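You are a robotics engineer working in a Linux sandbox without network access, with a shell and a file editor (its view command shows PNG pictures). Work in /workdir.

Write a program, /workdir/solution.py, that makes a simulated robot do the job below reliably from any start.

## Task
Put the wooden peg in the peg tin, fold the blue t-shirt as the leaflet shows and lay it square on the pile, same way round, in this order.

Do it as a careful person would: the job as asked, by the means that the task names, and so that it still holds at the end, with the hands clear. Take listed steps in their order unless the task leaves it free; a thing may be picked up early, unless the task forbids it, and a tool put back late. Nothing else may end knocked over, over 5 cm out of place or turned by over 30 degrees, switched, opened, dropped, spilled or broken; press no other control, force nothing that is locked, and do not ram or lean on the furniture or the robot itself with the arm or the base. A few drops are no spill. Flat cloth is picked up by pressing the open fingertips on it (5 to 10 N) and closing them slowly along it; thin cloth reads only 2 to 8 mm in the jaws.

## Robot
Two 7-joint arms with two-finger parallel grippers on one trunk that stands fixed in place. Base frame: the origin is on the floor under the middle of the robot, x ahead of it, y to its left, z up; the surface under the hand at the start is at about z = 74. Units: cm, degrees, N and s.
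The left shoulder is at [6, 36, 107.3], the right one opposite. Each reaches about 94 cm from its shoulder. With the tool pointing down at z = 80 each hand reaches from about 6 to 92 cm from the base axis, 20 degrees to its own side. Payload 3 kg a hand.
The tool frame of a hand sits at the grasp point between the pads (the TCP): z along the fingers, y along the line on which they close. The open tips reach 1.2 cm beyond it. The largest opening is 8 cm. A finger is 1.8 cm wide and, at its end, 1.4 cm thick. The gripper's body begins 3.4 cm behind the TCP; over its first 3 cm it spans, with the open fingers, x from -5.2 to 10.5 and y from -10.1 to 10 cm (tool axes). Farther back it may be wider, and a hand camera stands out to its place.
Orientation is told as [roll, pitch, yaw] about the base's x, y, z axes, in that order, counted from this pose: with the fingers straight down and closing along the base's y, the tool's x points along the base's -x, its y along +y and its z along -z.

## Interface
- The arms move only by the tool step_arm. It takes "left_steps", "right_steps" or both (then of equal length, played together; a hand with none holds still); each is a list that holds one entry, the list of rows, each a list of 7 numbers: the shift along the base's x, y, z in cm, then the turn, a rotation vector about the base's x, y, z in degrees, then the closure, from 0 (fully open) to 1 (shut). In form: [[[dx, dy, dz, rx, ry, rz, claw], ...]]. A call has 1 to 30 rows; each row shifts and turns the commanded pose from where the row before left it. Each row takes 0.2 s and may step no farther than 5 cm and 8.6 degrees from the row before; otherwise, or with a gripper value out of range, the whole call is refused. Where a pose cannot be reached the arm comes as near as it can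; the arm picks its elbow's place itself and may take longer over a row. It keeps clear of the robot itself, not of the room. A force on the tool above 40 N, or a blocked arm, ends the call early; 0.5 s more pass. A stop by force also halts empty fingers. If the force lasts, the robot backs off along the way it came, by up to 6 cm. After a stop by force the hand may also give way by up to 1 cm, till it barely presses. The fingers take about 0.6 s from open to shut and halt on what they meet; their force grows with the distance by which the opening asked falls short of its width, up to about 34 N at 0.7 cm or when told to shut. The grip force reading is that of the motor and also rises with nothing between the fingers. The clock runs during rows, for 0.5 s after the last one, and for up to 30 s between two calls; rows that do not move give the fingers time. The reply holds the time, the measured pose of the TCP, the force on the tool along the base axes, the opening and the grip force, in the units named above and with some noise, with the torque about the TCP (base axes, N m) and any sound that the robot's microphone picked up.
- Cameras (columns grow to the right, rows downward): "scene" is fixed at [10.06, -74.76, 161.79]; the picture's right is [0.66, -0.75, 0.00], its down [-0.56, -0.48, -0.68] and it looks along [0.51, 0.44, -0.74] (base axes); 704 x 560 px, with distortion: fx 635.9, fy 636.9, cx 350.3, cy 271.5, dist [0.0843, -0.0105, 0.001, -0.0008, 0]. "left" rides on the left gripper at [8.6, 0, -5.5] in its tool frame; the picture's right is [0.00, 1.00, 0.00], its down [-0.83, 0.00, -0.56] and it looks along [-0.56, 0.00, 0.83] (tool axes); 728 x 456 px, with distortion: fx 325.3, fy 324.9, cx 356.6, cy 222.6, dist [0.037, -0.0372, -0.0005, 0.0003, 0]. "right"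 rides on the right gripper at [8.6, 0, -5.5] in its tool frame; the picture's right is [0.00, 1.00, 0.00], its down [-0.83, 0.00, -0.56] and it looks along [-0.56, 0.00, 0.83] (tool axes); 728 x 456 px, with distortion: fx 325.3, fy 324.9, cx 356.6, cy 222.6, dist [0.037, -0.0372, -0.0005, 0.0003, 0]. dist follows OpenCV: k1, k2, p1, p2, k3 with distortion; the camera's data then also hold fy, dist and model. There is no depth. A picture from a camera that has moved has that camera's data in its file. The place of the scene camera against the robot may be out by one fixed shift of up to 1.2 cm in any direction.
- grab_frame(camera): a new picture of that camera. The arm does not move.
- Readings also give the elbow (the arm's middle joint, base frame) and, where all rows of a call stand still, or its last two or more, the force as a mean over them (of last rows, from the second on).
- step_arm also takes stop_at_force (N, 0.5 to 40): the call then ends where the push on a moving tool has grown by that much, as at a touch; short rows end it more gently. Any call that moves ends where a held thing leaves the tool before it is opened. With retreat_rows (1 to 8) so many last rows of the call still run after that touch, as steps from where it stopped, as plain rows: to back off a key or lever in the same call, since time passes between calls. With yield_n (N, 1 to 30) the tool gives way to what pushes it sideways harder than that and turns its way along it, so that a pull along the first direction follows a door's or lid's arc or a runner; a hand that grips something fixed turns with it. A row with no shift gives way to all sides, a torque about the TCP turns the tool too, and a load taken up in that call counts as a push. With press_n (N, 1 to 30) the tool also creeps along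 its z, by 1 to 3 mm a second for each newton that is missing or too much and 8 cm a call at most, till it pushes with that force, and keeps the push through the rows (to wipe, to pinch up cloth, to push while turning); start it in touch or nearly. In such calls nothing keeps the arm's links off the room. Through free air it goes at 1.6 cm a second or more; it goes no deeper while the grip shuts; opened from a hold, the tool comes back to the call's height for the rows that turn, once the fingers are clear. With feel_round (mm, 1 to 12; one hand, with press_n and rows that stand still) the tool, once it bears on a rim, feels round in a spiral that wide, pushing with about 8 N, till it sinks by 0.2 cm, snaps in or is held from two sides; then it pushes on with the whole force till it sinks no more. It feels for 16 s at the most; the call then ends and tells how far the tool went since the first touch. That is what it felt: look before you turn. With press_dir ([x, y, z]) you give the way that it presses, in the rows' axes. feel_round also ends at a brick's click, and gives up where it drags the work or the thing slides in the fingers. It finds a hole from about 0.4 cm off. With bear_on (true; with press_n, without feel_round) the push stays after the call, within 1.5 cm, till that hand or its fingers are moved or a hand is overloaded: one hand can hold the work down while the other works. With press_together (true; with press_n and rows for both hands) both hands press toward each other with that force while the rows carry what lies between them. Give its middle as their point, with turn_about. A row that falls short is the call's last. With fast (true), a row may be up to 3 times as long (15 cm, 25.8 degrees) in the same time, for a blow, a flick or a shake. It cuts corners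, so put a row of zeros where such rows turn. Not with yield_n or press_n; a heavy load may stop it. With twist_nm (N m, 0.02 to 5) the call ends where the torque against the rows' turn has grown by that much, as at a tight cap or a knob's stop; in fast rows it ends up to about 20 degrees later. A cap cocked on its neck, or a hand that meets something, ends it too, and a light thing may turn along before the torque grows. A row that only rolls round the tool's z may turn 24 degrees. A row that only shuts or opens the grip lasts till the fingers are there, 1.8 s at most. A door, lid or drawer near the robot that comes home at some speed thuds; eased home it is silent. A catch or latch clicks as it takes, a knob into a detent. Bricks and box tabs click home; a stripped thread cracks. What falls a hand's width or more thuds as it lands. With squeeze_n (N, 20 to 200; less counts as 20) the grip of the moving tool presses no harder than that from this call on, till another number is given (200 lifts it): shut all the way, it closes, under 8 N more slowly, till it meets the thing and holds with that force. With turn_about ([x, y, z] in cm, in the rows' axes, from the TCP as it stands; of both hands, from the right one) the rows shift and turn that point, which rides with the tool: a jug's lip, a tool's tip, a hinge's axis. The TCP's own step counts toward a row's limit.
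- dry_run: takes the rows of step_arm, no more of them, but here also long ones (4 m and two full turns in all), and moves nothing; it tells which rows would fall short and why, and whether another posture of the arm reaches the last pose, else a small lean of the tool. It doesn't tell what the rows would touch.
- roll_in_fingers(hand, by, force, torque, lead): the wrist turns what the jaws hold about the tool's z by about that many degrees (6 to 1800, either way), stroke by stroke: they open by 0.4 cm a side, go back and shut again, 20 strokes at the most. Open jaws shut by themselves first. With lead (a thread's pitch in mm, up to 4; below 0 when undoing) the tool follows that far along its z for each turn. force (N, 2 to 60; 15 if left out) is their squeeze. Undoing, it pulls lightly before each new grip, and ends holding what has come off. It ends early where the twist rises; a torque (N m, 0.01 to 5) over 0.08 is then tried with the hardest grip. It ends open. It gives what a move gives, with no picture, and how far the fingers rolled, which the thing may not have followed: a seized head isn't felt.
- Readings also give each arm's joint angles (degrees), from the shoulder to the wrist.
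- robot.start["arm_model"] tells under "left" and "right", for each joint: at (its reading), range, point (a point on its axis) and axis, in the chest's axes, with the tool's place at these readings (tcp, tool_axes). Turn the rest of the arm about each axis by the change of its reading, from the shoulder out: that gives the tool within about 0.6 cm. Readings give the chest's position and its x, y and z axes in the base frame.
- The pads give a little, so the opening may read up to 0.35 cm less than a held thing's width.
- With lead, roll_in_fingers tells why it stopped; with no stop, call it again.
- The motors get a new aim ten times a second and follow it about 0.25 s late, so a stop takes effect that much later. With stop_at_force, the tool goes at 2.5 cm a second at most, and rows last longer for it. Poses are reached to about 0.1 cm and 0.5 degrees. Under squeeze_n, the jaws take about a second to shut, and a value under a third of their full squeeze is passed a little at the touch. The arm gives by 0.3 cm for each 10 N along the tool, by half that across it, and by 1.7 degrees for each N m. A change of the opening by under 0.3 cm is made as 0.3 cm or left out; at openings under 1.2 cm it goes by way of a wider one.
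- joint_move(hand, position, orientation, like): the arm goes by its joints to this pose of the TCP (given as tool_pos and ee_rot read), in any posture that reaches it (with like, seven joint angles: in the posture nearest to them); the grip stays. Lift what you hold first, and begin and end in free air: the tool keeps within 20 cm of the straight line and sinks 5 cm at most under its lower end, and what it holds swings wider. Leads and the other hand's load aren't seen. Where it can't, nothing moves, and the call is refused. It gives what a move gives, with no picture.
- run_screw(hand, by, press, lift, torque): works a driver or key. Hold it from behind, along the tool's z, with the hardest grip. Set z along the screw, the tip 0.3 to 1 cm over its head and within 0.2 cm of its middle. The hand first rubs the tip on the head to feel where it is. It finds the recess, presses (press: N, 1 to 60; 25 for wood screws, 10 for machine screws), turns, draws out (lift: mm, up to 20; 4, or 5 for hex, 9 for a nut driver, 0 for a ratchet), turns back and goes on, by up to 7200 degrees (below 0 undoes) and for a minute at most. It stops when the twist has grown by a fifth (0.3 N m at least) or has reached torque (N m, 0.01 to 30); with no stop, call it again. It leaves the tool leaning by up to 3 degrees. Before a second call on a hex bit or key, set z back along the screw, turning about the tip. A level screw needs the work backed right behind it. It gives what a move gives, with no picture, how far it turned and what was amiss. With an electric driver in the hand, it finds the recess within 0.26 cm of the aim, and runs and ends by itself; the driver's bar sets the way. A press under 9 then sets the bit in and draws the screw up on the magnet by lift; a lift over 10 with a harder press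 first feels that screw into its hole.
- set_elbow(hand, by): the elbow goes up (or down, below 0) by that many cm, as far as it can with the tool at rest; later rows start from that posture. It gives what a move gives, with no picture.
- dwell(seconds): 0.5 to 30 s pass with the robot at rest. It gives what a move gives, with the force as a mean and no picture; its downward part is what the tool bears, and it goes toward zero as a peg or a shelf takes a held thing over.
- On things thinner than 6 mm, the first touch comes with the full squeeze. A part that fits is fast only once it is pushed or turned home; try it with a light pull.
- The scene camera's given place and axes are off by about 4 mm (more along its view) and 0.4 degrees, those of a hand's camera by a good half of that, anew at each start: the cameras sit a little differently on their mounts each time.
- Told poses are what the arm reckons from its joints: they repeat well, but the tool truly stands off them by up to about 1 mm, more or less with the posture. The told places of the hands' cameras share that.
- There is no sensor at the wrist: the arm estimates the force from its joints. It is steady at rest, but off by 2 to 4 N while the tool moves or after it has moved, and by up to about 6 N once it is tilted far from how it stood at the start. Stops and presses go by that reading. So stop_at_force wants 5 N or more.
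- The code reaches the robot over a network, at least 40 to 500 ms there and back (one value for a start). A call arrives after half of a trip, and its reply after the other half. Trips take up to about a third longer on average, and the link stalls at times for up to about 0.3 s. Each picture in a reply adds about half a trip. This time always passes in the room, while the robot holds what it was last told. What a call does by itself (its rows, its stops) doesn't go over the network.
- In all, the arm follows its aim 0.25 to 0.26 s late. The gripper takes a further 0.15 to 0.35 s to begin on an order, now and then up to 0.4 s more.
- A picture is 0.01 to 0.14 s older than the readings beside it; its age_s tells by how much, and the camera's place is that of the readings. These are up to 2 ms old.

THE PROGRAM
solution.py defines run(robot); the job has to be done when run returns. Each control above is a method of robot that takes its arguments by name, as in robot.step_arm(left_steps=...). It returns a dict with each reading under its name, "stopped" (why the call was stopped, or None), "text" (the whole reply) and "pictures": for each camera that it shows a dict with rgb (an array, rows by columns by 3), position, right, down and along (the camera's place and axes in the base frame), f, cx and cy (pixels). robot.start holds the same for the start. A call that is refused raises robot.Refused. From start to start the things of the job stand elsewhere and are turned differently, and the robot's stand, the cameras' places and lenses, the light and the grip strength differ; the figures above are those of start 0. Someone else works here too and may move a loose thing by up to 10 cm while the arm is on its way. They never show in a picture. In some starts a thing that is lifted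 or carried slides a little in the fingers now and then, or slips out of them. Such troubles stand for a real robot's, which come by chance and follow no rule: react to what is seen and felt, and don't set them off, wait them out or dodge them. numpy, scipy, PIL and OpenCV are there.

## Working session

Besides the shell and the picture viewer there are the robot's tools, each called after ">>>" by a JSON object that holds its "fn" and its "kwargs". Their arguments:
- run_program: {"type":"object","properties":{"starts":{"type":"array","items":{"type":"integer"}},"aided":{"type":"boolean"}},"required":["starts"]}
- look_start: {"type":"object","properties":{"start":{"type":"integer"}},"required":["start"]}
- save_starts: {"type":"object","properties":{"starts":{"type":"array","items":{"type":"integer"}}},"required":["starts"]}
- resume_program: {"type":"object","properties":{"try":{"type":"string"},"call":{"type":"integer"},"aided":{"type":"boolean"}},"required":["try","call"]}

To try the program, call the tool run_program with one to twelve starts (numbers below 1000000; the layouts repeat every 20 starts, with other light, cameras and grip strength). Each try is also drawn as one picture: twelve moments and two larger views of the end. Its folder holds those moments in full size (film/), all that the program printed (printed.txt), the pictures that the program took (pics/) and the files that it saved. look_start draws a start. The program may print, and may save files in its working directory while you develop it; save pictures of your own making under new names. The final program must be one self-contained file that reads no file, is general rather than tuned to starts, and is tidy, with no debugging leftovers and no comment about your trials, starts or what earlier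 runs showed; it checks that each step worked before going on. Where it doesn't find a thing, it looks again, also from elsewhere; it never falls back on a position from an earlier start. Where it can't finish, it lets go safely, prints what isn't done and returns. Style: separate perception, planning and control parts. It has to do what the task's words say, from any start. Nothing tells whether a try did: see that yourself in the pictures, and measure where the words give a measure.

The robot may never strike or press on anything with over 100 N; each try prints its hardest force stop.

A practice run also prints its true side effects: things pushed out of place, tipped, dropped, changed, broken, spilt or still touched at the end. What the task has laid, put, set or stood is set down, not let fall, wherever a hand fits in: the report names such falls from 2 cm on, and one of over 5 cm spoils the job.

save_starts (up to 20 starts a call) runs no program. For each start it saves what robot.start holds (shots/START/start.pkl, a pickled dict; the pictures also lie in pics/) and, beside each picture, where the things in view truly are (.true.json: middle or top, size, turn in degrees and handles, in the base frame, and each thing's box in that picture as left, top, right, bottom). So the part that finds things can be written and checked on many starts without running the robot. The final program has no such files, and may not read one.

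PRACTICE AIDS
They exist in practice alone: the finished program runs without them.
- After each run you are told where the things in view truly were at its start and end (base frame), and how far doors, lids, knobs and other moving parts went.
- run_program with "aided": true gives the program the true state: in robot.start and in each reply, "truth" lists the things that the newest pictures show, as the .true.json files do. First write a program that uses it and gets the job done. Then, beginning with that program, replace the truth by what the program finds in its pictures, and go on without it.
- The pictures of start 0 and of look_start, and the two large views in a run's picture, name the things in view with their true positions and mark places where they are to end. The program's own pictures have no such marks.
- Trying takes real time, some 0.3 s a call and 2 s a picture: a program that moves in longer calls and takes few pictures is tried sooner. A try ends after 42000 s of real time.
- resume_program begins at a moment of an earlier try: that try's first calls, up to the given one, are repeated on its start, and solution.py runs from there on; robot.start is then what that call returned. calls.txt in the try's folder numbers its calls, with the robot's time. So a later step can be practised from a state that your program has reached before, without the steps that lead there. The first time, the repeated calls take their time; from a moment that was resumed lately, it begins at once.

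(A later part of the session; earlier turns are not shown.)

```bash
    """The outlines of the garment-sized blue patches, the one nearest to `near` first."""
    view = TopView(picture, Frame(near, 0.0), reach, height, pixel)
    patches = view.outlines(view.cloth(), least_area=200.0)
    if not patches:
        raise NotSeen("the cloth can't be seen")
    return sorted(patches, key=lambda patch: distance(centroid(patch), near))


@dataclass(frozen=True)
class Edge:
    """A straight edge: one coordinate as a function of the other."""
    offset: float
    slope: float

    def at(self, place):
        return self.offset + self.slope * place

    @property
    def angle(self):
        return float(np.degrees(np.arctan(self.slope)))


def fit_edge(along, across, span, side):
    """The line through the outermost points on one side (+1 or -1), untroubled by a few bumps."""
    places, values = [], []
    for place in np.arange(span[0], span[1] + 0.01, 0.5):
        near = np.abs(along - place) < 0.15
        if near.any():
            places.append(place)
            values.append(side * np.max(side * across[near]))
    if len(places) < 4:
        raise NotSeen("an edge of the cloth isn't where it should be")
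    places, values = np.array(places), np.array(values)
    i, j = np.triu_indices(len(places), max(1, len(places) // 3))
    slope = np.median((values[j] - values[i]) / (places[j] - places[i]))
    return Edge(float(np.median(values - slope * places)), float(slope))


@dataclass(frozen=True)
class Garment:
    """An outline with its axes: from the middle of the lower edge toward the collar."""
    outline: np.ndarray
    frame: Frame

    @property
    def points(self):
        return self.frame.local(self.outline)

    @property
    def length(self):
        return float(self.points[:, 0].max())

    @property
    def middle(self):
        """The same axes, halfway to the collar."""
        return self.frame.moved(self.length / 2, 0.0)

    def extent(self, side, part=(0.0, 1.0)):
        """How far this part of its length reaches to one side of the axis."""
        a, b = self.points.T
        return float(np.max(side * b[(a >= part[0] * self.length) & (a <= part[1] * self.length)]))

    def side_edge(self, side, part):
        a, b = self.points.T
        return fit_edge(a, b, np.multiply(part, self.length), side)

    def lower_edge(self):
        a, b = self.points.T
        return fit_edge(b, a, (-7.0, 7.0), -1)

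    def width(self, part):
        middle = np.mean(part) * self.length
        return self.side_edge(1, part).at(middle) - self.side_edge(-1, part).at(middle)

    def cuff(self, side):
        """The outer tip of a sleeve and the edge of its opening."""
        a, b = self.points.T
        tip = np.median(a[side * b > np.max(side * b) - 0.2])
        return tip, fit_edge(a, b, (tip - 7.0, tip - 1.5), side)

    def squared(self, part):
        """The same garment with its axes laid midway between its side edges."""
        garment = self
        for _ in range(3):
            left, right = garment.side_edge(1, part), garment.side_edge(-1, part)
            garment = garment.with_axis((left.offset + right.offset) / 2,
                                        (left.angle + right.angle) / 2)
        return garment

    def squared_to_side(self, side, half_width):
        """The same garment with its axes laid half a width from one side edge."""
        garment = self
        for _ in range(3):
            edge = garment.side_edge(side, BELOW_SLEEVES)
            garment = garment.with_axis(edge.offset - side * half_width, edge.angle)
        return garment

    def with_axis(self, offset, turn):
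        turned = replace(self, frame=self.frame.moved(0.0, offset, turn))
        return replace(self, frame=turned.frame.moved(turned.lower_edge().offset, 0.0))


# The parts of a garment's length over which its sides are straight, spread and folded.
BELOW_SLEEVES, FOLDED_SIDES = (0.08, 0.5), (0.12, 0.8)


def garment_along(outline, angle):
    """A garment with rough axes through its middle at this angle."""
    frame = Frame(centroid(outline), angle)
    return Garment(outline, frame.moved(frame.local(outline)[:, 0].min(), 0.0))


def find_spread_shirt(picture, near, reach):
    """The spread shirt: its axis is its mirror line, and its sleeves are at the collar's end."""
    outline = max(cloth_patches(picture, near, reach, 0.3, 0.15), key=area)
    if area(outline) < 2.5 * FOLDED_WIDTH * FOLDED_LENGTH:
        raise NotSeen("the spread t-shirt can't be seen")
    centre, sample = centroid(outline), outline[::max(1, len(outline) // 200)]

    def mismatch(angle):
        points = Frame(centre, angle).local(sample)
        return np.linalg.norm(points[:, None] - points * [1, -1], axis=2).min(axis=1).mean()

    angle = min(np.arange(-90.0, 90.0, 2.0), key=mismatch)
    a, b = Frame(centre, angle).local(outline).T
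    angle = angle if a[np.argmax(np.abs(b))] > 0 else wrap(angle + 180)
    return garment_along(outline, angle).squared(BELOW_SLEEVES)


def red_print(picture, outline, height):
    """The middle of the red print within an outline, or None."""
    view = TopView(picture, Frame(centroid(outline), 0.0), 16.0, height)
    red = view.seen & (view.red > 1.1 * (view.green + view.blue) + 5)
    for patch in view.outlines(red, least_area=12.0):
        if cv2.pointPolygonTest(outline.astype(np.float32), tuple(centroid(patch)), False) > 0:
            return centroid(patch)
    return None


def find_pile(picture, near, reach, height=PILE_HEIGHT - 0.8):
    """The folded shirts, face up: their print lies toward the fold, away from the collar."""
    for outline in cloth_patches(picture, near, reach, height):
        middle = red_print(picture, outline, height)
        if middle is not None and area(outline) < 2 * FOLDED_WIDTH * FOLDED_LENGTH:
            toward_collar = bearing(centroid(outline) - middle)
            box_angle = cv2.minAreaRect(outline.astype(np.float32))[2]
            angle = toward_collar + wrap(box_angle - toward_collar, 90.0)
            return garment_along(outline, angle).squared(FOLDED_SIDES)
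    raise NotSeen("the pile can't be seen")


def cloth_edge_offset(picture, point, outward, height):
    """How far beyond `point`, in the direction `outward`, the cloth ends; None if unseen."""
    view = TopView(picture, Frame(point, outward), (2.5, 0.8), height, 0.05)
    share = view.cloth().mean(axis=0)
    if share[:4].mean() < 0.7 or share[-4:].mean() > 0.3:
        return None
    return float(view.corner[0] + view.pixel * share.sum())


E
cat > src/c_plan.py <<'E'
# ---------------------------------------------------------------- planning

V = dict(bite=2.9, lean=3.5, f=8.9, cuff_in=3.0, cuff_more=0.0, cuff_back=0.0, end_h=1.5, force=8.0,
         rel_gap=2.5, rel_sink=0.0, rel_len=3.0, hem_bite=2.8, hem_lean=8.0, hem_short=2.3, hem_h=2.7,
         hrel_gap=2.5, hrel_sink=0.0, hrel_len=3.5, pk_bite=3.2, lay_from=13.0, lay_in=4.0, lay_h=2.0, lay_bow=0.2, lay_lean=12.0,
         lay_gap=3.5, lay_up=0.8, plean=25.0, pz=1.0, splay=(19.0, 9.0))

SPARE = 2.0  # the room to spare that plans aim for
PARK = Pose(above((40.0, 42.0), 25.0), attitude(0.0), MAX_GAP)
# Balls that cover a hand, its camera and its wrist: place from the fingertips, and radius.
HAND_BALLS = np.array([[0.0, -7.5, 6.5, 2.7], [0.0, -2.5, 6.5, 2.7], [0.0, 2.5, 6.5, 2.7],
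                       [0.0, 7.5, 6.5, 2.7], [-8.4, 0.0, 7.0, 2.5], [0.0, 0.0, 20.0, 6.5]])


def reach_margin(hand, pose):
    """How far the wrist is from the arm's full stretch and from its tightest bend."""
    axis = pose.rot.apply([0.0, 0.0, 1.0])
    offset = pose.tip + 21.9 * axis - SHOULDER[hand]
    along = offset @ axis
    span = np.hypot(np.sqrt(offset @ offset - along ** 2) - 8.8, along)
    return min(span - 22.5, 71.5 - span)


@dataclass(frozen=True)
class Room:
    """What the hands and the cloth have to keep clear of."""
    tin: np.ndarray
    leaflet: np.ndarray  # the near left corner of its ground
    front: float         # from this x on there is known to be table

    def from_tin(self, points):
        return np.linalg.norm(points[:, :2] - self.tin, axis=1) - TIN_RADIUS

    def from_leaflet(self, points, heights=0.0):
        """The leaflet stands like a tent, so its face recedes with the height."""
        return np.maximum(self.leaflet[0] + 0.35 * heights - points[:, 0],
                          points[:, 1] - self.leaflet[1])

    def cloth_margins(self, outline):
        return [self.from_tin(outline).min(), self.from_leaflet(outline).min(),
                outline[:, 0].min() - self.front + SPARE]

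    def hand_margins(self, hand, pose):
        balls, radii = pose.tip + pose.rot.apply(HAND_BALLS[:, :3]), HAND_BALLS[:, 3]
        heights = balls[:, 2] - TABLE_Z
        over_tin = heights - TIN_HEIGHT - 2 * PEG_RADIUS
        return [reach_margin(hand, pose), np.min(self.from_leaflet(balls, heights) - radii),
                np.min(np.maximum(self.from_tin(balls), over_tin) - radii)]


def best_choice(margins, effort, start, steps):
    """The values near `start` that leave room to spare in all margins for the least effort."""
    def cost(values):
        return np.sum(np.minimum(np.array(margins(values)) - SPARE, 0.0) ** 2) + effort(values)

    simplex = start + np.vstack([np.zeros(len(start)), np.diag(steps)])
    best = minimize(cost, start, method="Nelder-Mead",
                    options=dict(initial_simplex=simplex, xatol=0.4, fatol=0.02)).x
    note("choice", np.round(best, 1), "worst margin %.1f #%d" % (min(margins(best)), np.argmin(margins(best))))
    return best


def viewing_pose(centre, height, yaw=0.0):
    """The pose in which a hand's camera looks down on a point from this height."""
    rot = attitude(yaw, 20.0 * heading(yaw))
    camera = above(centre - 0.14 * height * heading(yaw), height)
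    return Pose(camera - rot.apply([-8.6, 0.0, 5.5 + TIP_REACH]), rot)


# The peg is as long as the tin is wide. It is taken with the hand leant one way and put in with
# the hand leant the other way, so that it stands aslant on the tin's floor when it is let go.
PEG_PICK_LEAN, PEG_PUT_LEAN = 22.0, 28.0
PEG_GRIP_OFFSET = 1.4


def azimuth(hand, xy):
    return bearing(xy - SHOULDER[hand][:2])


def peg_grip(hand, peg):
    outward = azimuth(hand, peg.origin)
    yaw = outward + wrap(peg.angle - outward, 180.0)
    return Pose(above(peg.origin + PEG_GRIP_OFFSET * heading(yaw), 0.45),
                attitude(yaw, PEG_PICK_LEAN * heading(yaw)), 4.0)


def tin_yaw(hand, tin):
    return azimuth(hand, tin) - 90.0 * SIDE_OF[hand]


def peg_put(hand, tin, drawn_back):
    """The pose with the peg's end on the tin's floor by its wall, or drawn back along the peg."""
    yaw = tin_yaw(hand, tin)
    run, rise = (PEG_LENGTH / 2 + PEG_GRIP_OFFSET + drawn_back) * heading(
        PEG_PICK_LEAN + PEG_PUT_LEAN)
    return Pose(above(tin + (run - 2.7) * heading(yaw), 0.55 + rise),
                attitude(yaw, -PEG_PUT_LEAN * heading(yaw)))


def hand_for_peg(peg, tin):
    return max(HANDS, key=lambda hand: min(SPARE, reach_margin(hand, peg_grip(hand, peg).at_height(8.0)),
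                                           reach_margin(hand, peg_put(hand, tin, 0.0))))


@dataclass(frozen=True)
class Pinch:
    """A grip on a cloth's edge: one finger on the cloth, the other on the table beside it."""
    edge: np.ndarray  # the point of the edge that is taken
    outward: float    # the direction from the cloth over that edge
    bite: float       # how much cloth goes between the fingers
    thickness: float  # how high the cloth lies there
    rot: Rotation

    @property
    def gap(self):
        return self.bite + 0.8

    @property
    def least_gap(self):
        """What the shut fingers read at least, when they have all the layers."""
        return 0.06 + 0.15 * self.thickness

    @property
    def held(self):
        """The point of the cloth that ends at the fingertips."""
        return self.edge - self.bite * heading(self.outward)

    def pose(self, clearance):
        middle = self.held + heading(self.outward) * self.gap / 2
        return Pose(above(middle, self.thickness + clearance), self.rot, self.gap)


def side_pinches(shirt, side):
    """The left hand takes the side seam by the hem, the right the cuff, where they lie out."""
    edges = {}
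    if shirt.extent(side, (0.0, 0.3)) > V["f"] + 2.0:
        edges[LEFT] = 2.5, shirt.side_edge(side, (0.03, 0.25))
    if shirt.extent(side, (0.55, 1.0)) > V["f"] + 2.5:
        tip, cuff = shirt.cuff(side)
        edges[RIGHT] = tip - V["cuff_in"], cuff
    pinches = {}
    for hand, (a, edge) in edges.items():
        yaw = shirt.frame.angle + edge.angle
        outward = yaw + 90 * side
        pinches[hand] = Pinch(shirt.frame.point(a, edge.at(a)), outward, V["bite"], 0.4,
                              attitude(yaw, V["lean"] * heading(outward)))
    return pinches


def side_fold_paths(frame, pinches, side):
    """Arches that take the pinched edges to their mirror images in the crease."""
    crease = side * V["f"]
    paths = {}
    for hand, pinch in pinches.items():
        a, b = frame.local(pinch.held)
        slant = wrap(pinch.outward - 90 - frame.angle, 180.0)
        more, back = (V["cuff_more"], V["cuff_back"]) if hand == RIGHT else (0, 0)
        paths[hand] = []
        for part in parts(12):
            cos, sin = heading(180 * part)
            tip = above(frame.point(a - back * part, crease + (b - crease) * cos - side * more * part),
                        0.3 + 0.8 * abs(b - crease) * sin + (V["end_h"] - 0.3) * part)
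            lean = V["lean"] * (1 - part) * heading(pinch.outward)
            paths[hand].append(Pose(tip, attitude(frame.angle + slant * cos, lean)))
    return paths


def side_fold_poses(shirt, side):
    """The hands' poses at the beginning and at the end of a side fold."""
    pinches = side_pinches(shirt, side)
    paths = side_fold_paths(shirt.frame, pinches, side)
    return [(hand, pose) for hand in pinches for pose in (
        pinches[hand].pose(0.0), paths[hand][-1].shifted(shirt.frame.vector(0.0, -3.0 * side)))]


def first_side(room, shirt):
    """The left side goes in first, unless the hands have no room there."""
    return max((1, -1), key=lambda side: min(
        0.5, *(min(room.hand_margins(*pose)) for pose in side_fold_poses(shirt, side))))


PAIR_SPREAD = 6.3  # from a folded shirt's axis to each of two hands that hold one edge of it


def pair_pose(hand, frame, height, lean, splay=(12.0, 12.0)):
    """One of two hands back to back across the axes, leant apart to make room for the wrists."""
    side = SIDE_OF[hand]
    return Pose(above(frame.point(0.0, side * PAIR_SPREAD), height),
                attitude(frame.angle - 90 * side,
                         frame.vector(lean, side * splay[HANDS.index(hand)])))


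def hem_pinches(strip):
    hem = strip.lower_edge()
    return {hand: Pinch(strip.frame.point(hem.at(side * PAIR_SPREAD), side * PAIR_SPREAD),
                        strip.frame.angle + 180, V["hem_bite"], 1.2,
                        pair_pose(hand, strip.frame, 0.0, -V["hem_lean"]).rot)
            for hand, side in SIDE_OF.items()}


def hem_fold_paths(strip, pinches, draw):
    """The hands draw the strip toward the robot by `draw`, then take its hem to the collar."""
    start = np.mean([strip.frame.local(pinch.held)[0] for pinch in pinches.values()])
    radius = (strip.length - V["hem_short"] - start) / 2
    stations = [(start - draw * part, 1.2, -V["hem_lean"]) for part in parts(1 + int(draw / 1.5))]
    for part in parts(18):
        cos, sin = heading(180 * part)
        stations.append((start - draw + radius * (1 - cos),
                         0.5 + 0.75 * radius * sin ** 1.3 + (V["hem_h"] - 0.5) * part,
                         -V["hem_lean"] * (1 - part)))
    return {hand: [pair_pose(hand, strip.frame.moved(a, 0.0), height, lean)
                   for a, height, lean in stations] for hand in HANDS}


def sliding_poses(shirt, side):
    """Where the hands press to slide a shirt: on its folded side, or on both if `side` is 0."""
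    return {hand: Pose(above(shirt.frame.point(a, 4.5 * side), 1.2), attitude(shirt.frame.angle),
                       2.0 if side else MAX_GAP)
            for hand, a in ((LEFT, 3.5), (RIGHT, shirt.length - 8.5))}


def place_for_side_fold(room, shirt, side):
    """Where a shirt with the other side folded in should lie for this side to be folded."""
    sliding = sliding_poses(shirt, -side)
    poses = side_fold_poses(shirt, side) + list(sliding.items())
    outline = shirt.points[::20]

    def margins(move):
        place = shirt.frame.moved(*move)
        found = room.cloth_margins(place.world(outline))
        for hand, pose in poses:
            found += room.hand_margins(hand, pose.carried(shirt.frame, place))
        for pose in sliding.values():  # the spread side can be pulled along, but not pushed
            shift = pose.carried(shirt.frame, place).tip - pose.tip
            found.append(SPARE - shift[:2] @ shirt.frame.vector(0.0, 2.0 * side))
        return found

    return shirt.frame.moved(*best_choice(margins, sliding_effort, np.zeros(3), (3, -5 * side, 4)))


def sliding_effort(move):
    return 0.002 * float(np.dot(move, move))


def place_for_hem_fold(room, strip):
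    """Where the strip should lie for its hem to be taken, and how far it is then drawn in."""
    pinches = hem_pinches(strip)
    paths = hem_fold_paths(strip, pinches, 0.0)
    before = [(hand, pinch.pose(3.0)) for hand, pinch in pinches.items()]
    before += sliding_poses(strip, 0).items()
    after = [(hand, pose) for hand, path in paths.items()
             for pose in (path[2], path[-1].shifted(strip.frame.vector(V["hrel_len"], 0.0)))]
    outline = strip.points[::20]

    def margins(values):
        place = strip.frame.moved(*values[:3])
        found = room.cloth_margins(place.world(outline))
        for frame, poses in ((place, before), (place.moved(-abs(values[3]), 0.0), after)):
            for hand, pose in poses:
                found += room.hand_margins(hand, pose.carried(strip.frame, frame))
        return found

    best = best_choice(margins, lambda values: sliding_effort(values[:3]) + 0.05 * abs(values[3]),
                       np.zeros(4), (4, 5, 4, 3))
    return strip.frame.moved(*best[:3]), abs(best[3])


def folded_outline(middle):
    """Points round a folded shirt whose middle lies in these axes."""
    return middle.world([(a * FOLDED_LENGTH, b * FOLDED_WIDTH) for b in (-0.52, 0.52)
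                         for a in np.linspace(-0.52, 0.52, 7)])


def fold_pinches(fold):
    """Both hands on a packet's fold, where the axes `fold` point out over it."""
    poses = {hand: pair_pose(hand, fold, 0.0, 6.0, V["splay"]) for hand in HANDS}
    return {hand: Pinch(pose.tip[:2], fold.angle, V["pk_bite"], 2.4, pose.rot)
            for hand, pose in poses.items()}


HANG = 21.0  # the height of the fingertips at which a packet held by its fold just hangs free


def lifting_paths(fold):
    """Up with the fold, till the packet hangs."""
    return {hand: [pair_pose(hand, fold.moved(-V["pk_bite"] - 0.45 * HANG * part ** 1.5, 0.0),
                             0.6 + (HANG + PILE_HEIGHT) * part, 6.0 * (1 - part), V["splay"])
                   for part in parts(8)] for hand in HANDS}


def laying_paths(fold, pile):
    """Over to the collar end of the pile (its middle's axes), then down toward its fold."""
    lifted = fold.moved(-V["pk_bite"] - 0.45 * HANG, 0.0)
    start, end = pile.moved(V["lay_from"], 0.0), pile.moved(V["lay_in"] - FOLDED_LENGTH / 2, 0.0)
    top, bottom = HANG + PILE_HEIGHT + 0.6, PILE_HEIGHT + V["lay_h"]
    eased = [part - np.sin(2 * np.pi * part) / (2 * np.pi) for part in parts(14)]
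    stations = [(lifted.toward(start, part), top, 0.0) for part in eased]
    for part in parts(14):
        cos, sin = heading(90 * part)
        k = V["lay_bow"]
        stations.append((start.toward(end, k * sin + (1 - k) * part),
                         bottom + (top - bottom) * (k * cos + (1 - k) * (1 - part)), -V["lay_lean"] * part))
    return {hand: [pair_pose(hand, *station, V["splay"]) for station in stations] for hand in HANDS}


def pushing_pose(pile, side, stand_off):
    """The open fingertips low against one side of the pile, with the hand leant away from it."""
    tip = above(pile.point(0.0, side * (FOLDED_WIDTH / 2 + 1.0 + stand_off)), V["pz"] if side > 0 else 0.7)
    lean = V["plean"] if side > 0 else 0.0
    return Pose(tip, attitude(pile.angle + 90, pile.vector(0.0, lean)), MAX_GAP)


@dataclass(frozen=True)
class Meeting:
    """The arc on which the pile comes within reach of both hands, and the packet's place by it."""
    home: Frame
    length: float
    turn: float
    stagger: float

    def pile(self, part=1.0):
        return self.home.swung(self.length * part, self.turn * part)

    @property
    def packet(self):
        return self.pile().moved(self.stagger, FOLDED_WIDTH + 4.5)


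def plan_meeting(room, home):
    def margins(values):
        meeting = Meeting(home, *values)
        pile, packet = meeting.pile(), meeting.packet
        found = [SPARE + meeting.length - 25.0 * abs(np.radians(meeting.turn)),
                 SPARE + (25.0 - abs(pile.angle)) / 3]
        for frame in (meeting.pile(0.5), pile, packet):
            found += room.cloth_margins(folded_outline(frame))
        for hand in HANDS:
            for frame, a, height, lean in ((packet, FOLDED_LENGTH / 2, 1.0, 6.0),
                                           (pile, V["lay_from"], HANG + PILE_HEIGHT, 0.0),
                                           (pile, -FOLDED_LENGTH / 2, 12.0, -V["lay_lean"])):
                found += room.hand_margins(
                    hand, pair_pose(hand, frame.moved(a, 0.0), height, lean, V["splay"]))
        return found

    return Meeting(home, *best_choice(
        margins, lambda values: 0.03 * values[0] + 0.0003 * values[1] ** 2 + 0.004 * values[2] ** 2,
        np.array([25.0, -home.angle, 0.0]), (5, 10, 4)))


def turning_place(room, meeting):
    """The place nearest to the packet's at which it has room to be turned round."""
    rim = np.hypot(FOLDED_WIDTH, FOLDED_LENGTH) / 2 * heading(np.arange(0, 360, 15)).T
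    return meeting.packet.origin + best_choice(
        lambda shift: room.cloth_margins(meeting.packet.origin + shift + rim),
        sliding_effort, np.zeros(2), (2, -2))


E
cat > src/d_ctl.py <<'E'
# ----------------------------------------------------------------- control

class Arms:
    """Moves the hands and keeps the newest readings."""

    MAX_ROWS = 30
    EMPTY_GAP = 0.1  # shut fingers that read less hold nothing

    def __init__(self, robot):
        self.robot = robot
        self.readings = dict(robot.start)
        self.asked_gap = {hand: self.gap(hand) if self.gap(hand) > 1.8 else 0.0 for hand in HANDS}

    def gap(self, hand):
        return min(float(self.readings[hand + "_finger_gap"]), MAX_GAP)

    def holds(self, hand):
        return self.asked_gap[hand] == 0.0 and self.gap(hand) > self.EMPTY_GAP

    def pose(self, hand):
        rot = Rotation.from_euler("xyz", self.readings[hand + "_ee_rot"], degrees=True)
        return Pose(self.readings[hand + "_tool_pos"] - rot.apply([0.0, 0.0, TIP_REACH]), rot)

    def picture(self, hand):
        picture = self.robot.grab_frame(camera=hand)["pictures"][hand]
        return {**picture, "rgb": np.ascontiguousarray(picture["rgb"], np.uint8),
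                "gap": self.gap(hand)}

    def send(self, rows, **options):
        """Plays rows of (shift, turn, gap) for each hand; returns why it was stopped, if it was."""
        for first in range(0, len(next(iter(rows.values()))), self.MAX_ROWS):
            steps = {}
            for hand, all_rows in rows.items():
                part = all_rows[first:first + self.MAX_ROWS]
                steps[hand + "_steps"] = [[[float(x) for x in (*shift, *turn, 1 - gap / MAX_GAP)]
                                           for shift, turn, gap in part]]
                self.asked_gap[hand] = part[-1][2]
            reply = self.robot.step_arm(**steps, **options)
            self.readings.update(reply)
            if reply["stopped"]:
                return reply["stopped"]
        return None

    def rows_along(self, paths, step, turn=8.0):
        """Rows that take each hand through its poses, the hands keeping in step."""
        here = {hand: self.pose(hand).opened(self.asked_gap[hand]) for hand in paths}
        rows = {hand: [] for hand in paths}
        for poses in zip(*paths.values()):
            legs = {}
            for hand, pose in zip(paths, poses):
                pose = pose.opened(here[hand].gap if pose.gap is None else pose.gap)
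                legs[hand] = (pose.tcp - here[hand].tcp,
                              (pose.rot * here[hand].rot.inv()).as_rotvec(degrees=True), pose.gap)
                here[hand] = pose
            count = 1 + int(max(max(np.linalg.norm(shift) / step, np.linalg.norm(spin) / turn)
                                for shift, spin, _ in legs.values()))
            for hand, (shift, spin, gap) in legs.items():
                rows[hand] += [(shift / count, spin / count, gap)] * count
        return rows

    def check_arrived(self, paths):
        for hand, path in paths.items():
            if distance(self.pose(hand).tip, path[-1].tip) > 1.5:
                raise JobError(f"the {hand} hand didn't get where it was sent")

    def follow(self, paths, step=4.8):
        """Takes each hand through its list of poses."""
        stopped = self.send(self.rows_along(paths, step))
        if stopped:
            raise JobError(stopped)
        self.check_arrived(paths)

    def carry(self, paths, step=4.8):
        """Follows paths with something in each hand; ends with False where that slips out."""
        stopped = self.send(self.rows_along(paths, step))
        if not all(self.holds(hand) for hand in paths):
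            return False
        if stopped:
            raise JobError(stopped)
        self.check_arrived(paths)
        return True

    def progress(self, paths):
        """The index of the poses that the hands are nearest to."""
        return int(np.argmin(np.sum([[distance(self.pose(hand).tip, pose.tip) for pose in path]
                                     for hand, path in paths.items()], axis=0)))

    def feel_along(self, paths, force, step=1.0):
        """Follows paths slowly; stops, and returns True, where a hand meets this force."""
        return bool(self.send(self.rows_along(paths, step), stop_at_force=force))

    def press_along(self, paths, force, step, turn):
        """Follows paths at the hands' present height, pressing down with this force."""
        level = {hand: [pose.at_height(self.pose(hand).height) for pose in path]
                 for hand, path in paths.items()}
        self.send(self.rows_along(level, step, turn), press_n=force)
        self.check_arrived(level)

    def set_gap(self, hands, gap):
        self.send({hand: [(np.zeros(3), np.zeros(3), gap)] for hand in hands})

    def press(self, hands, force, rows=5):
        """Lets the fingertips creep down till they press with this force."""
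        self.send({hand: [(np.zeros(3), np.zeros(3), self.asked_gap[hand])] * rows
                   for hand in hands}, press_n=force)

    def pinch(self, pinches, force):
        """Sweeps each outer finger up to the inner one, which stays pressed on the cloth."""
        count = int(max(pinch.gap for pinch in pinches.values()) / 0.45)
        rows = {}
        for hand, pinch in pinches.items():
            shift = np.append(-heading(pinch.outward) * (pinch.gap - 0.4) / 2 / count, 0.0)
            rows[hand] = [(shift, np.zeros(3), pinch.gap * (1 - part)) for part in parts(count)]
            rows[hand] += [(np.zeros(3), np.zeros(3), 0.0)] * 2
        self.send(rows, press_n=force)

    def let_go(self, hands, gap, onward, rise=0.0):
        """Opens and strokes onward, which lays the pinched edge flat, then lifts the hands."""
        snap(self, *hands)
        self.set_gap(hands, gap)
        self.follow({hand: [self.pose(hand).shifted(onward * part, up)
                            for part, up in ((0.33, rise), (0.67, rise), (1, rise), (1, 4.0), (1, 8.0))]
                     for hand in hands})

    def stand_down(self):
        """Sets down what the hands hold, opens them and lifts them clear."""
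        holding = [hand for hand in HANDS if self.holds(hand)]
        if holding:
            self.feel_along({hand: [self.pose(hand).at_height(1.0)] for hand in holding}, 6.0)
            self.set_gap(holding, 2.5)
        self.send({hand: [(np.array([0.0, 0.0, 3.0]), np.zeros(3), self.asked_gap[hand])] * 4
                   for hand in HANDS})


E
cat > src/e_job.py <<'E'
# ----------------------------------------------------------------- the job

ATTEMPTS = 3
# Other places to look from when a thing isn't seen: shifts along x and y, and up.
OTHER_VIEWS = ((0.0, 0.0, 0.0), (7.0, 0.0, 8.0), (-6.0, -9.0, 4.0), (4.0, 9.0, 4.0))
WORK_AREA = {LEFT: np.array([49.0, 14.0]), RIGHT: np.array([50.0, -32.0])}


class Job:
    def __init__(self, arms):
        self.arms = arms
        self.tin = self.room = self.shirt = self.pile = None

    # Looking

    def look(self, hand, centre, height, find, yaw=0.0):
        """Looks down on a place, and again from elsewhere, till `find` makes out its thing."""
        for *shift, rise in OTHER_VIEWS:
            pose = viewing_pose(centre + shift, height + rise, yaw)
            if self.arms.holds(hand):
                self.arms.carry({hand: [pose]})
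            else:
                self.arms.follow({LEFT: [PARK], hand: [pose.opened(MAX_GAP)]})
            try:
                return find(self.arms.picture(hand))
            except NotSeen as error:
                note("NOT SEEN", error)
                failure = error
        raise failure

    def look_at_shirt(self, name, centre, height, thickness, measure, yaw=0.0):
        """Measures the shirt from straight above, following it if it lies elsewhere."""
        def find(picture):
            shirt = measure(cloth_patches(picture, centre, 0.85 * height, thickness)[0])
            show(name, picture, shirt, thickness)
            return shirt

        for _ in range(ATTEMPTS):
            self.shirt = self.look(RIGHT, centre, height, find, yaw)
            if distance(self.shirt.middle.origin, centre) < 4.0:
                return
            centre = self.shirt.middle.origin

    def look_at_long_shirt(self, name, frame, side, half_width):
        """Measures the shirt before its hem is folded, with its axis taken from one side."""
        self.look_at_shirt(name, frame.point(self.shirt.length / 2, 0.0), 48.0, 0.5, lambda outline:
                           Garment(outline, frame).squared_to_side(side, half_width))

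    def look_at_strip(self, name, frame):
        self.look_at_shirt(name, frame.point(self.shirt.length / 2, 0.0), 48.0, 0.7, lambda outline:
                           Garment(outline, frame).squared(FOLDED_SIDES))

    def look_at_packet(self, name, middle, yaw):
        self.look_at_shirt(name, middle.origin, 38.0, 1.3, lambda outline:
                           garment_along(outline, middle.angle).squared(FOLDED_SIDES), yaw)

    def look_at_pile(self, centre, yaw=0.0):
        for _ in range(ATTEMPTS):
            def find(picture):
                pile = find_pile(picture, centre, 30.0)
                show("pile", picture, pile, 3.4)
                return pile
            self.pile = self.look(RIGHT, centre + 5.0 * heading(yaw), 42.0, find, yaw)
            if distance(self.pile.middle.origin, centre) < 4.0:
                return
            centre = self.pile.middle.origin

    def survey(self):
        """Finds the spread shirt, the pile and the leaflet behind them."""
        centre = WORK_AREA[RIGHT]

        def find(picture):
            pile = find_pile(picture, centre, 55.0)
            return (find_spread_shirt(picture, centre, 55.0), pile,
                    find_leaflet(picture, pile.middle.origin + [30.0, 15.0], (20.0, 45.0)))

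        shirt, self.pile, leaflet = self.look(RIGHT, centre, 58.0, find)
        self.shirt = shirt
        self.look_at_shirt("flat", shirt.middle.origin, 50.0, 0.3, lambda outline:
                           Garment(outline, shirt.frame).squared(BELOW_SLEEVES))
        self.room = Room(self.tin, leaflet, self.shirt.outline[:, 0].min())
        note(self.room, self.pile.middle)

    # The peg

    def put_peg_in_tin(self):
        centre = WORK_AREA[LEFT]
        for _ in range(2 * ATTEMPTS):
            self.tin = self.look(LEFT, centre, 48.0, lambda picture: find_tin(picture, centre, 34.0))
            peg = self.look(LEFT, centre, 48.0,
                            lambda picture: find_peg(picture, centre, 34.0, self.tin))
            hand = hand_for_peg(peg, self.tin)
            done = self.pick_up_peg(hand, peg) and self.set_peg_down(hand)
            if hand == RIGHT:
                self.arms.follow({RIGHT: [viewing_pose(WORK_AREA[RIGHT], 58.0)]})
            if done:
                return
        raise JobError("the peg didn't get into the tin")

    def pick_up_peg(self, hand, seen):
        """Returns False if the peg has moved away, was missed or slipped out."""
        arms = self.arms
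        peg = self.look(hand, seen.origin, 26.0,
                        lambda picture: find_peg(picture, seen.origin, 18.0, self.tin))
        grip = peg_grip(hand, peg)
        arms.follow({hand: [grip.at_height(8.0)]})
        try:
            now = find_peg(arms.picture(hand), peg.origin, 8.0, self.tin)
        except NotSeen:
            return False
        if distance(now.origin, peg.origin) > 1.3 or abs(wrap(now.angle - peg.angle, 180.0)) > 12:
            return False
        arms.follow({hand: [grip.at_height(3.0)]})
        arms.feel_along({hand: [grip]}, 10.0)
        arms.set_gap((hand,), 0.0)
        lifted = Pose(above(peg.origin, 14.0), attitude(azimuth(hand, peg.origin)))
        if abs(arms.gap(hand) - 2 * PEG_RADIUS) > 0.7:
            arms.set_gap((hand,), grip.gap)
            arms.follow({hand: [grip.at_height(10.0)]})
            return False
        return arms.carry({hand: [grip.at_height(10.0).opened(0.0), viewing_pose(peg.origin, 26.0)]})

    def set_peg_down(self, hand):
        """Returns whether the peg is seen in the tin afterwards."""
        arms = self.arms

        def find(picture):
            return find_tin(picture, self.tin, 18.0)

        for _ in range(ATTEMPTS):
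            self.tin = self.look(hand, self.tin, 30.0, find, tin_yaw(hand, self.tin))
            entry = peg_put(hand, self.tin, 3.0)
            if not (arms.holds(hand) and arms.carry({hand: [entry.shifted(up=4.0)]})):
                break
            try:
                if distance(find(arms.picture(hand)), self.tin) > 1.0:
                    continue
            except NotSeen:
                continue
            arms.feel_along({hand: [entry, peg_put(hand, self.tin, 0.0)]}, 7.0)
            arms.set_gap((hand,), 2 * PEG_RADIUS + 1.0)
            arms.follow({hand: [arms.pose(hand).shifted(up=up) for up in (1.5, 9.0)]})
            break
        else:
            raise JobError("the tin doesn't stay where it is seen")
        self.tin = self.look(hand, self.tin, 26.0, find, tin_yaw(hand, self.tin))
        return tin_holds_peg(arms.picture(hand), self.tin)

    # Handling cloth

    def reach_in(self, poses):
        """The left hand goes in low first, so that the right arm can pass over it."""
        for hand, pose in poses.items():
            self.arms.follow({hand: [pose.at_height(11.0), pose]})

    def pair_up(self, pinches, frame):
        """Brings the hands back to back from the two sides."""
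        self.arms.follow({hand: [pinch.pose(9.0).opened(MAX_GAP).shifted(
            frame.vector(0.0, 6.0 * SIDE_OF[hand]) - 5.0 * heading(pinch.outward))]
            for hand, pinch in pinches.items()})

    def take(self, pinches):
        """Pinches the cloth, again and deeper with a hand that gets too little of it."""
        arms, pinches = self.arms, dict(pinches)
        hands = list(pinches)
        for _ in range(ATTEMPTS):
            arms.follow({hand: [pinches[hand].pose(2.5).opened(MAX_GAP)] for hand in hands})
            for hand in hands:
                pinch = pinches[hand]
                offset = cloth_edge_offset(arms.picture(hand), pinch.edge, pinch.outward,
                                           pinch.thickness / 2)
                note("edge offset", hand, offset)
                if offset is not None:
                    pinches[hand] = replace(pinch, edge=pinch.edge + offset * heading(pinch.outward))
            arms.follow({hand: [pinches[hand].pose(clearance) for clearance in (
                2.2, 1.8, 1.4, 0.8, 0.5 - 0.4 * pinches[hand].thickness)] for hand in hands})
            arms.press(hands, V["force"], 5 + int(pinch.thickness))
            arms.pinch({hand: pinches[hand] for hand in hands}, V["force"])
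            snap(arms, *hands)
            hands = [hand for hand in hands if arms.gap(hand) < pinches[hand].least_gap]
            if not hands:
                return pinches
            note("PINCH AGAIN", hands)
            arms.follow({hand: [arms.pose(hand).shifted(up=1.0)] for hand in hands})
            arms.set_gap(hands, MAX_GAP)
            for hand in hands:
                pinches[hand] = replace(pinches[hand], bite=pinches[hand].bite + 0.5)
        raise JobError("the fingers don't get hold of the cloth")

    def slide_shirt(self, place, side):
        """Slides the shirt under both hands; returns False if it is near enough as it lies."""
        arms, frame = self.arms, self.shirt.frame
        poses = sliding_poses(self.shirt, side)
        if all(distance(pose.carried(frame, place).tip, pose.tip) < 1.2 for pose in poses.values()):
            return False
        self.reach_in({hand: pose.at_height(4.0) for hand, pose in poses.items()})
        arms.follow({hand: [pose] for hand, pose in poses.items()})
        arms.press(HANDS, 5.0)
        arms.press_along({hand: [pose.carried(frame, frame.toward(place, part)) for part in parts(3)]
                          for hand, pose in poses.items()}, 5.0, 1.4, 3.0)
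        arms.follow({hand: [arms.pose(hand).shifted(up=up) for up in (2.0, 9.0)] for hand in HANDS})
        return True

    # Folding

    def fold_shirt(self):
        self.survey()
        half_width = self.shirt.width(BELOW_SLEEVES) / 2
        side = first_side(self.room, self.shirt)
        self.fold_side(side, half_width)
        place = place_for_side_fold(self.room, self.shirt, -side)
        if self.slide_shirt(place, side):
            self.look_at_long_shirt("slid", place, -side, half_width)
        self.fold_side(-side, self.shirt.width(BELOW_SLEEVES) - half_width)
        self.shirt = self.shirt.squared(FOLDED_SIDES)
        self.fold_hem()

    def fold_side(self, side, other_half):
        """Folds one side in; the other side's edge lies `other_half` from the axis."""
        arms = self.arms
        for _ in range(ATTEMPTS):
            frame, pinches = self.shirt.frame, side_pinches(self.shirt, side)
            self.reach_in({hand: pinch.pose(2.5).opened(MAX_GAP) for hand, pinch in pinches.items()})
            paths = side_fold_paths(frame, self.take(pinches), side)
            if not arms.carry(paths, 3.0):
                note("SLIP")
                arms.follow({hand: path[arms.progress(paths):] for hand, path in paths.items()}, 3.0)
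            arms.let_go(paths, V["rel_gap"], frame.vector(0.0, -V["rel_len"] * side), -V["rel_sink"])
            self.look_at_long_shirt("side", frame, -side, other_half)
            if not side_pinches(self.shirt, side):
                return
        raise JobError("a side of the shirt doesn't stay folded in")

    def fold_hem(self):
        arms = self.arms
        for _ in range(ATTEMPTS):
            place, draw = place_for_hem_fold(self.room, self.shirt)
            if self.slide_shirt(place, 0):
                self.look_at_strip("strip", place)
            strip, pinches = self.shirt, hem_pinches(self.shirt)
            self.pair_up(pinches, strip.frame)
            paths = hem_fold_paths(strip, self.take(pinches), draw)
            if arms.carry(paths, 3.5):
                break
            note("SLIP")
            self.lay_back(paths, strip.frame.vector(-3.0, 0.0))
            self.look_at_strip("strip", strip.frame)
        else:
            raise JobError("the hem keeps slipping out of the fingers")
        arms.let_go(HANDS, V["hrel_gap"], strip.frame.vector(V["hrel_len"], 0.0), -V["hrel_sink"])
        self.part_hands(strip.frame)
        self.look_at_packet("hem", strip.frame.moved(0.75 * strip.length - draw, 0.0), 0.0)
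        if (abs(self.shirt.length - FOLDED_LENGTH) > 4.0
                or abs(self.shirt.width(FOLDED_SIDES) - FOLDED_WIDTH) > 4.0):
            raise JobError("the folded shirt doesn't have the leaflet's size")

    def lay_back(self, paths, outward):
        """After a slip, takes what is still held back to where it lay."""
        reached = self.arms.progress(paths)
        self.arms.follow({hand: path[reached::-1] for hand, path in paths.items()}, 3.0)
        self.arms.let_go(HANDS, 2.5, outward)

    def part_hands(self, frame):
        self.arms.follow({LEFT: [self.arms.pose(LEFT).shifted(frame.vector(-3.0, 14.0), 6.0)]})

    # Onto the pile

    def lay_on_pile(self):
        self.look_at_pile(self.pile.middle.origin)
        meeting = plan_meeting(self.room, self.pile.middle)
        note(meeting, meeting.pile(), meeting.packet)
        self.turn_packet(turning_place(self.room, meeting), meeting.packet)
        self.push_pile([meeting.pile(part) for part in np.linspace(0, 1, 13)], -1)
        self.look_at_pile(meeting.pile().origin, 60.0)
        self.look_at_packet("turned", meeting.packet.moved(0.0, 0.0, 180.0), 60.0)
        self.turn_over(self.pile.middle)
        pile = self.pile
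        self.look_at_shirt("laid", pile.middle.origin + [5, 0], 42.0, 5.2, lambda outline: Garment(outline, pile.frame)) if False else None
        picture = self.look(RIGHT, pile.middle.origin + 5 * heading(60), 42.0, lambda p: p, 60.0)
        show("laid", picture, Garment(cloth_patches(picture, pile.middle.origin, 30, 5.2)[0], pile.frame), 5.2); snap(self.arms, "scene")
        self.push_pile([meeting.pile(part) for part in np.linspace(1, 0, 13)], 1)
        picture = self.look(RIGHT, meeting.home.origin + 5 * heading(0), 42.0, lambda p: p, 0.0)
        show("end", picture, Garment(cloth_patches(picture, meeting.home.origin, 30, 5.2)[0], meeting.home.moved(-11, 0)), 5.2); snap(self.arms, "scene")

    def turn_packet(self, turning_place, goal):
        """Turns the packet round under the fingertips, so that its fold lies away from the robot."""
        arms, middle = self.arms, self.shirt.middle
        yaw = middle.angle - 85.0
        turn = 1.04 * (goal.angle + 180.0 - middle.angle)  # the cloth lags behind the fingers
        pose = Pose(above(middle.origin, 1.6), attitude(yaw), MAX_GAP)
        arms.follow({RIGHT: [pose.at_height(12.0), pose.at_height(4.5), pose]})
        arms.press((RIGHT,), 4.0, 6)
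        path = [Pose(above(turning_place, 0.0), attitude(yaw + turn * part))
                for part in np.linspace(0, 1, 4)]
        arms.press_along({RIGHT: path + [replace(path[-1], tip=above(goal.origin, 0.0))]},
                         4.0, 2.0, 8.0)
        arms.follow({RIGHT: [arms.pose(RIGHT).shifted(up=up) for up in (1.5, 4.0, 12.0)]})

    def push_pile(self, frames, side):
        """Pushes the pile from one side through these places of its middle."""
        arms = self.arms
        ready = pushing_pose(frames[0], side, 2.5)
        arms.follow({RIGHT: [ready.at_height(14.0), ready.at_height(4.0), ready.at_height(2.0), ready]})
        blocked = arms.feel_along({RIGHT: [pushing_pose(frame, side, 0.0) for frame in frames]}, 15.0, 4.0)
        note("PUSH", blocked, arms.readings["right_wrist_force"], arms.readings["right_ft_torque"])
        away = frames[-1].vector(0.0, 3.0 * side)
        arms.follow({RIGHT: [arms.pose(RIGHT).shifted(away, up) for up in (0.5, 13.0)]})
        if blocked:
            raise JobError("the pile doesn't slide")

    def turn_over(self, pile):
        """Lifts the packet by its fold and lays it, collar first and face up, on the pile."""
        arms = self.arms
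        for _ in range(ATTEMPTS):
            fold = Frame(self.shirt.frame.origin, wrap(self.shirt.frame.angle + 180.0))
            pinches = fold_pinches(fold)
            self.pair_up(pinches, fold)
            self.take(pinches)
            lifting = lifting_paths(fold)
            if arms.carry(lifting):
                break
            note("SLIP")
            self.lay_back(lifting, fold.vector(3.0, 0.0))
            self.part_hands(fold)
            self.look_at_packet("again", self.shirt.middle, 60.0)
        else:
            raise JobError("the folded shirt keeps slipping out of the fingers")
        if not arms.carry(laying_paths(fold, pile)):
            raise JobError("the folded shirt slipped out of the fingers")
        arms.let_go(HANDS, V["lay_gap"], pile.vector(-4.0, 0.0), V["lay_up"])
        self.part_hands(pile)


def run(robot):
    arms = Arms(robot)
    job = Job(arms)
    arms.follow({LEFT: [viewing_pose(WORK_AREA[LEFT], 48.0)], RIGHT: [viewing_pose(WORK_AREA[RIGHT], 58.0)]})
    job.put_peg_in_tin()
    if V.get("quick"):
        job.survey()
        job.look_at_pile(job.pile.middle.origin)
        meeting = plan_meeting(job.room, job.pile.middle)
        note(meeting, meeting.pile(), meeting.packet)
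        pickle.dump((job.shirt.outline, job.shirt.frame.origin, job.shirt.frame.angle, job.room.tin, job.room.leaflet, job.room.front, meeting.home.origin, meeting.home.angle), open("state.pkl", "wb"))
        job.push_pile([meeting.home.swung(-s, -s / 2) for s in np.linspace(0, 10, 6)], 1)
        return
    job.fold_shirt()
    job.lay_on_pile()
E
python3 - <<'E'
s=open('/workdir/dev/debug.py').read()
s=s.replace('np.asarray(arms.picture(c)["rgb"])','np.asarray(arms.robot.grab_frame(camera=c)["pictures"][c]["rgb"])')
s=s.replace('''    v = TopView(picture, g.frame, ar, br, height, (br[1] - br[0]) / 480)
''','''    v = TopView(picture, g.frame.moved(np.mean(ar), 0), ((ar[1] - ar[0]) / 2, br[1]), height, (br[1] - br[0]) / 480)
    v.corner = np.array([ar[0], br[0]])
''')
s=s.replace('''name in ("survey",)''','''name in ("flat", "side", "slid")''').replace('''(0.08, 0.5) if name in ("fold1", "slid") else part''','part')
s=s.replace('''hemang %.1f" % (''','''ext %.1f %.1f a0 %.1f hemang %.1f" % (''').replace('''r.at(L), g.lower_edge().angle''','''r.at(L), g.extent(1), g.extent(-1), g.lower_edge().offset, g.lower_edge().angle''')
s=s.replace('''_run = run
''','''_pic = Arms.picture
def _picture(self, hand):
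    r = self.robot.grab_frame(camera=hand); p = r["pictures"][hand]
    for t in r.get("truth", []):
        if "shirt" in t["name"] and "leaf" not in t["name"] and p["position"][2] > 100: note("   truth", {k: v for k, v in t.items() if k in ("centre", "yaw", "top_z", "own_corners", "neck")})
    return {**p, "rgb": np.ascontiguousarray(p["rgb"], np.uint8), "gap": self.gap(hand)}
Arms.picture = _picture
_run = run
''')
open('/workdir/dev/debug.py','w').write(s)
E
echo 'VARIANTS = {k: dict(quick=1, plean=(35.0, 30.0, 25.0, 20.0)[k % 4], pz=(0.95, 0.7, 1.3)[k % 3]) for k in range(20)}' > dev/variants.py; sh dev/mk.sh
cat > dev/t_see.py <<'E'
import sys,glob,pickle,time,numpy as np,os
sys.path.insert(0,'/workdir'); os.chdir('/workdir/tmp'); import solution as S
os.chdir('/workdir')
log=[]; S.note=lambda *a: log.append(a)
def ld(d,n,gap):
    p,T=pickle.load(open(f'{d}/p_{n}.pkl','rb')); p['gap']=gap; p['rgb']=np.ascontiguousarray(p['rgb']); return p,T
def tr(f):
    try: return f()
    except S.NotSeen: return None
for d in sorted(glob.glob('runs/010_start*')):
    out=d[9:]
    p,_=ld(d,'survey',8); t0=time.time(); pile=S.find_pile(p,S.WORK_AREA['right'],55.); sh=S.find_spread_shirt(p,S.WORK_AREA['right'],55.); lf=S.find_leaflet(p,pile.middle.origin+[30,15],(20.,45.))
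    out+=' pile %s %.0f leaf %s %.1fs |'%(pile.middle.origin.round(1),pile.frame.angle,lf.round(1),time.time()-t0)
    for n,gap,reach in (('surveyL',8,34),('peg',8,18),('hover',4.5,8),('tin',1.5,18),('over',1.5,18),('done',8,18)):
        p,T=ld(d,n,gap); tin=np.array(T['peg tin']['centre'][:2]); peg=np.array(T['wooden peg']['centre'][:2])
        c=S.WORK_AREA['left'] if reach==34 else None
        out+=' '+n[:4]
        if n not in('peg','hover'):
            t=tr(lambda:S.find_tin(p,tin if c is None else c,reach)); out+=' T%.2f/%s'%(log[-1][1],'-' if t is None else '%.1f'%S.distance(t,tin))
        if n in('surveyL','done'): S.tin_holds_peg(p,tin); out+=' h%.2f'%log[-1][1]
        if n not in('tin','over'):
            t=tr(lambda:S.find_peg(p,peg if c is None else c,reach,tin)); out+=' P%.2f/%s'%(log[-1][1],'-' if t is None else '%.1f'%S.distance(t.origin,peg))
    print(out)
E
python3 dev/t_see.py
```

```text
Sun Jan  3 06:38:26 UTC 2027
start0 pile [ 47.5 -50.7] -9 leaf [ 77.3 -30.7] 0.3s | surv T0.69/0.6 h0.00 P1.05/0.8 peg P1.06/0.2 hove P0.96/0.4 tin T0.60/0.2 over T0.43/0.5 done T0.67/0.2 h0.26 P0.20/-
start1 pile [ 51.4 -61.9] 20 leaf [ 70.  -40.1] 0.3s | surv T0.57/0.2 h0.02 P0.89/0.3 peg P0.86/0.3 hove P1.00/0.3 tin T0.59/0.2 over T0.52/0.2 done T0.67/0.0 h0.32 P-0.00/-
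start10 pile [ 56.9 -65.8] -24 leaf [ 79.7 -37.8] 0.3s | surv T0.70/0.3 h0.00 P1.08/0.7 peg P1.02/0.4 hove P1.01/0.7 tin T0.67/0.3 over T0.56/0.2 done T0.31/- h1.00 P-0.00/-
start11 pile [ 52.7 -64.4] -5 leaf [ 74.7 -31. ] 0.3s | surv T0.65/0.3 h0.04 P0.67/0.5 peg P0.71/0.4 hove P0.56/0.4 tin T0.59/0.3 over T0.57/0.3 done T0.60/0.3 h0.30 P-0.00/-
start2 pile [ 50.1 -65.9] -19 leaf [ 70.1 -39.1] 0.3s | surv T0.69/0.1 h0.00 P0.55/0.7 peg P0.66/0.4 hove P0.64/0.6 tin T0.66/0.2 over T0.57/0.2 done T0.67/0.0 h0.18 P-0.00/-
start3 pile [ 48.1 -60.9] 14 leaf [ 66.7 -45.9] 0.3s | surv T0.64/0.2 h0.03 P0.69/0.3 peg P0.75/0.2 hove P0.79/0.6 tin T0.72/0.2 over T0.57/0.3 done T0.76/0.2 h0.28 P0.14/-
start4 pile [ 40.  -59.5] -18 leaf [ 72.6 -28.9] 0.3s | surv T0.75/0.4 h0.01 P0.88/0.2 peg P0.93/0.2 hove P0.91/0.2 tin T0.58/0.1 over T0.35/0.5 done T0.64/0.1 h0.22 P-0.00/-
start5 pile [ 47.4 -63.3] -1 leaf [ 85.  -37.1] 0.3s | surv T0.57/0.2 h0.14 P0.80/0.2 peg P0.82/0.2 hove P0.72/0.3 tin T0.61/0.2 over T0.58/0.0 done T0.66/0.0 h0.20 P0.27/-
start6 pile [ 45.  -64.9] 15 leaf [ 65.2 -45.9] 0.3s | surv T0.67/0.2 h0.02 P0.70/0.1 peg P0.78/0.3 hove P0.69/0.2 tin T0.63/0.0 over T0.49/0.3 done T0.68/0.1 h0.27 P-0.00/-
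start7 pile [ 52.5 -62.3] 7 leaf [ 74.3 -32.3] 0.3s | surv T0.64/0.5 h0.00 P0.60/0.1 peg P0.75/0.0 hove P0.60/0.6 tin T0.71/0.2 over T0.55/0.5 done T0.81/0.3 h0.29 P0.27/-
start8 pile [ 46.9 -63.6] 20 leaf [ 74.5 -80.6] 0.3s | surv T0.66/0.2 h0.01 P1.00/0.3 peg P0.86/0.3 hove P0.98/0.0 tin T0.61/0.2 over T0.54/0.3 done T0.67/0.2 h0.37 P-0.00/-
start9 pile [ 45.3 -68.2] -32 leaf [ 72.1 -79. ] 0.3s | surv T0.60/0.4 h0.08 P0.97/0.3 peg P0.98/0.0 hove P1.04/0.2 tin T0.58/0.2 over T0.52/0.2 done T0.67/0.1 h0.30 P-0.00/-
```

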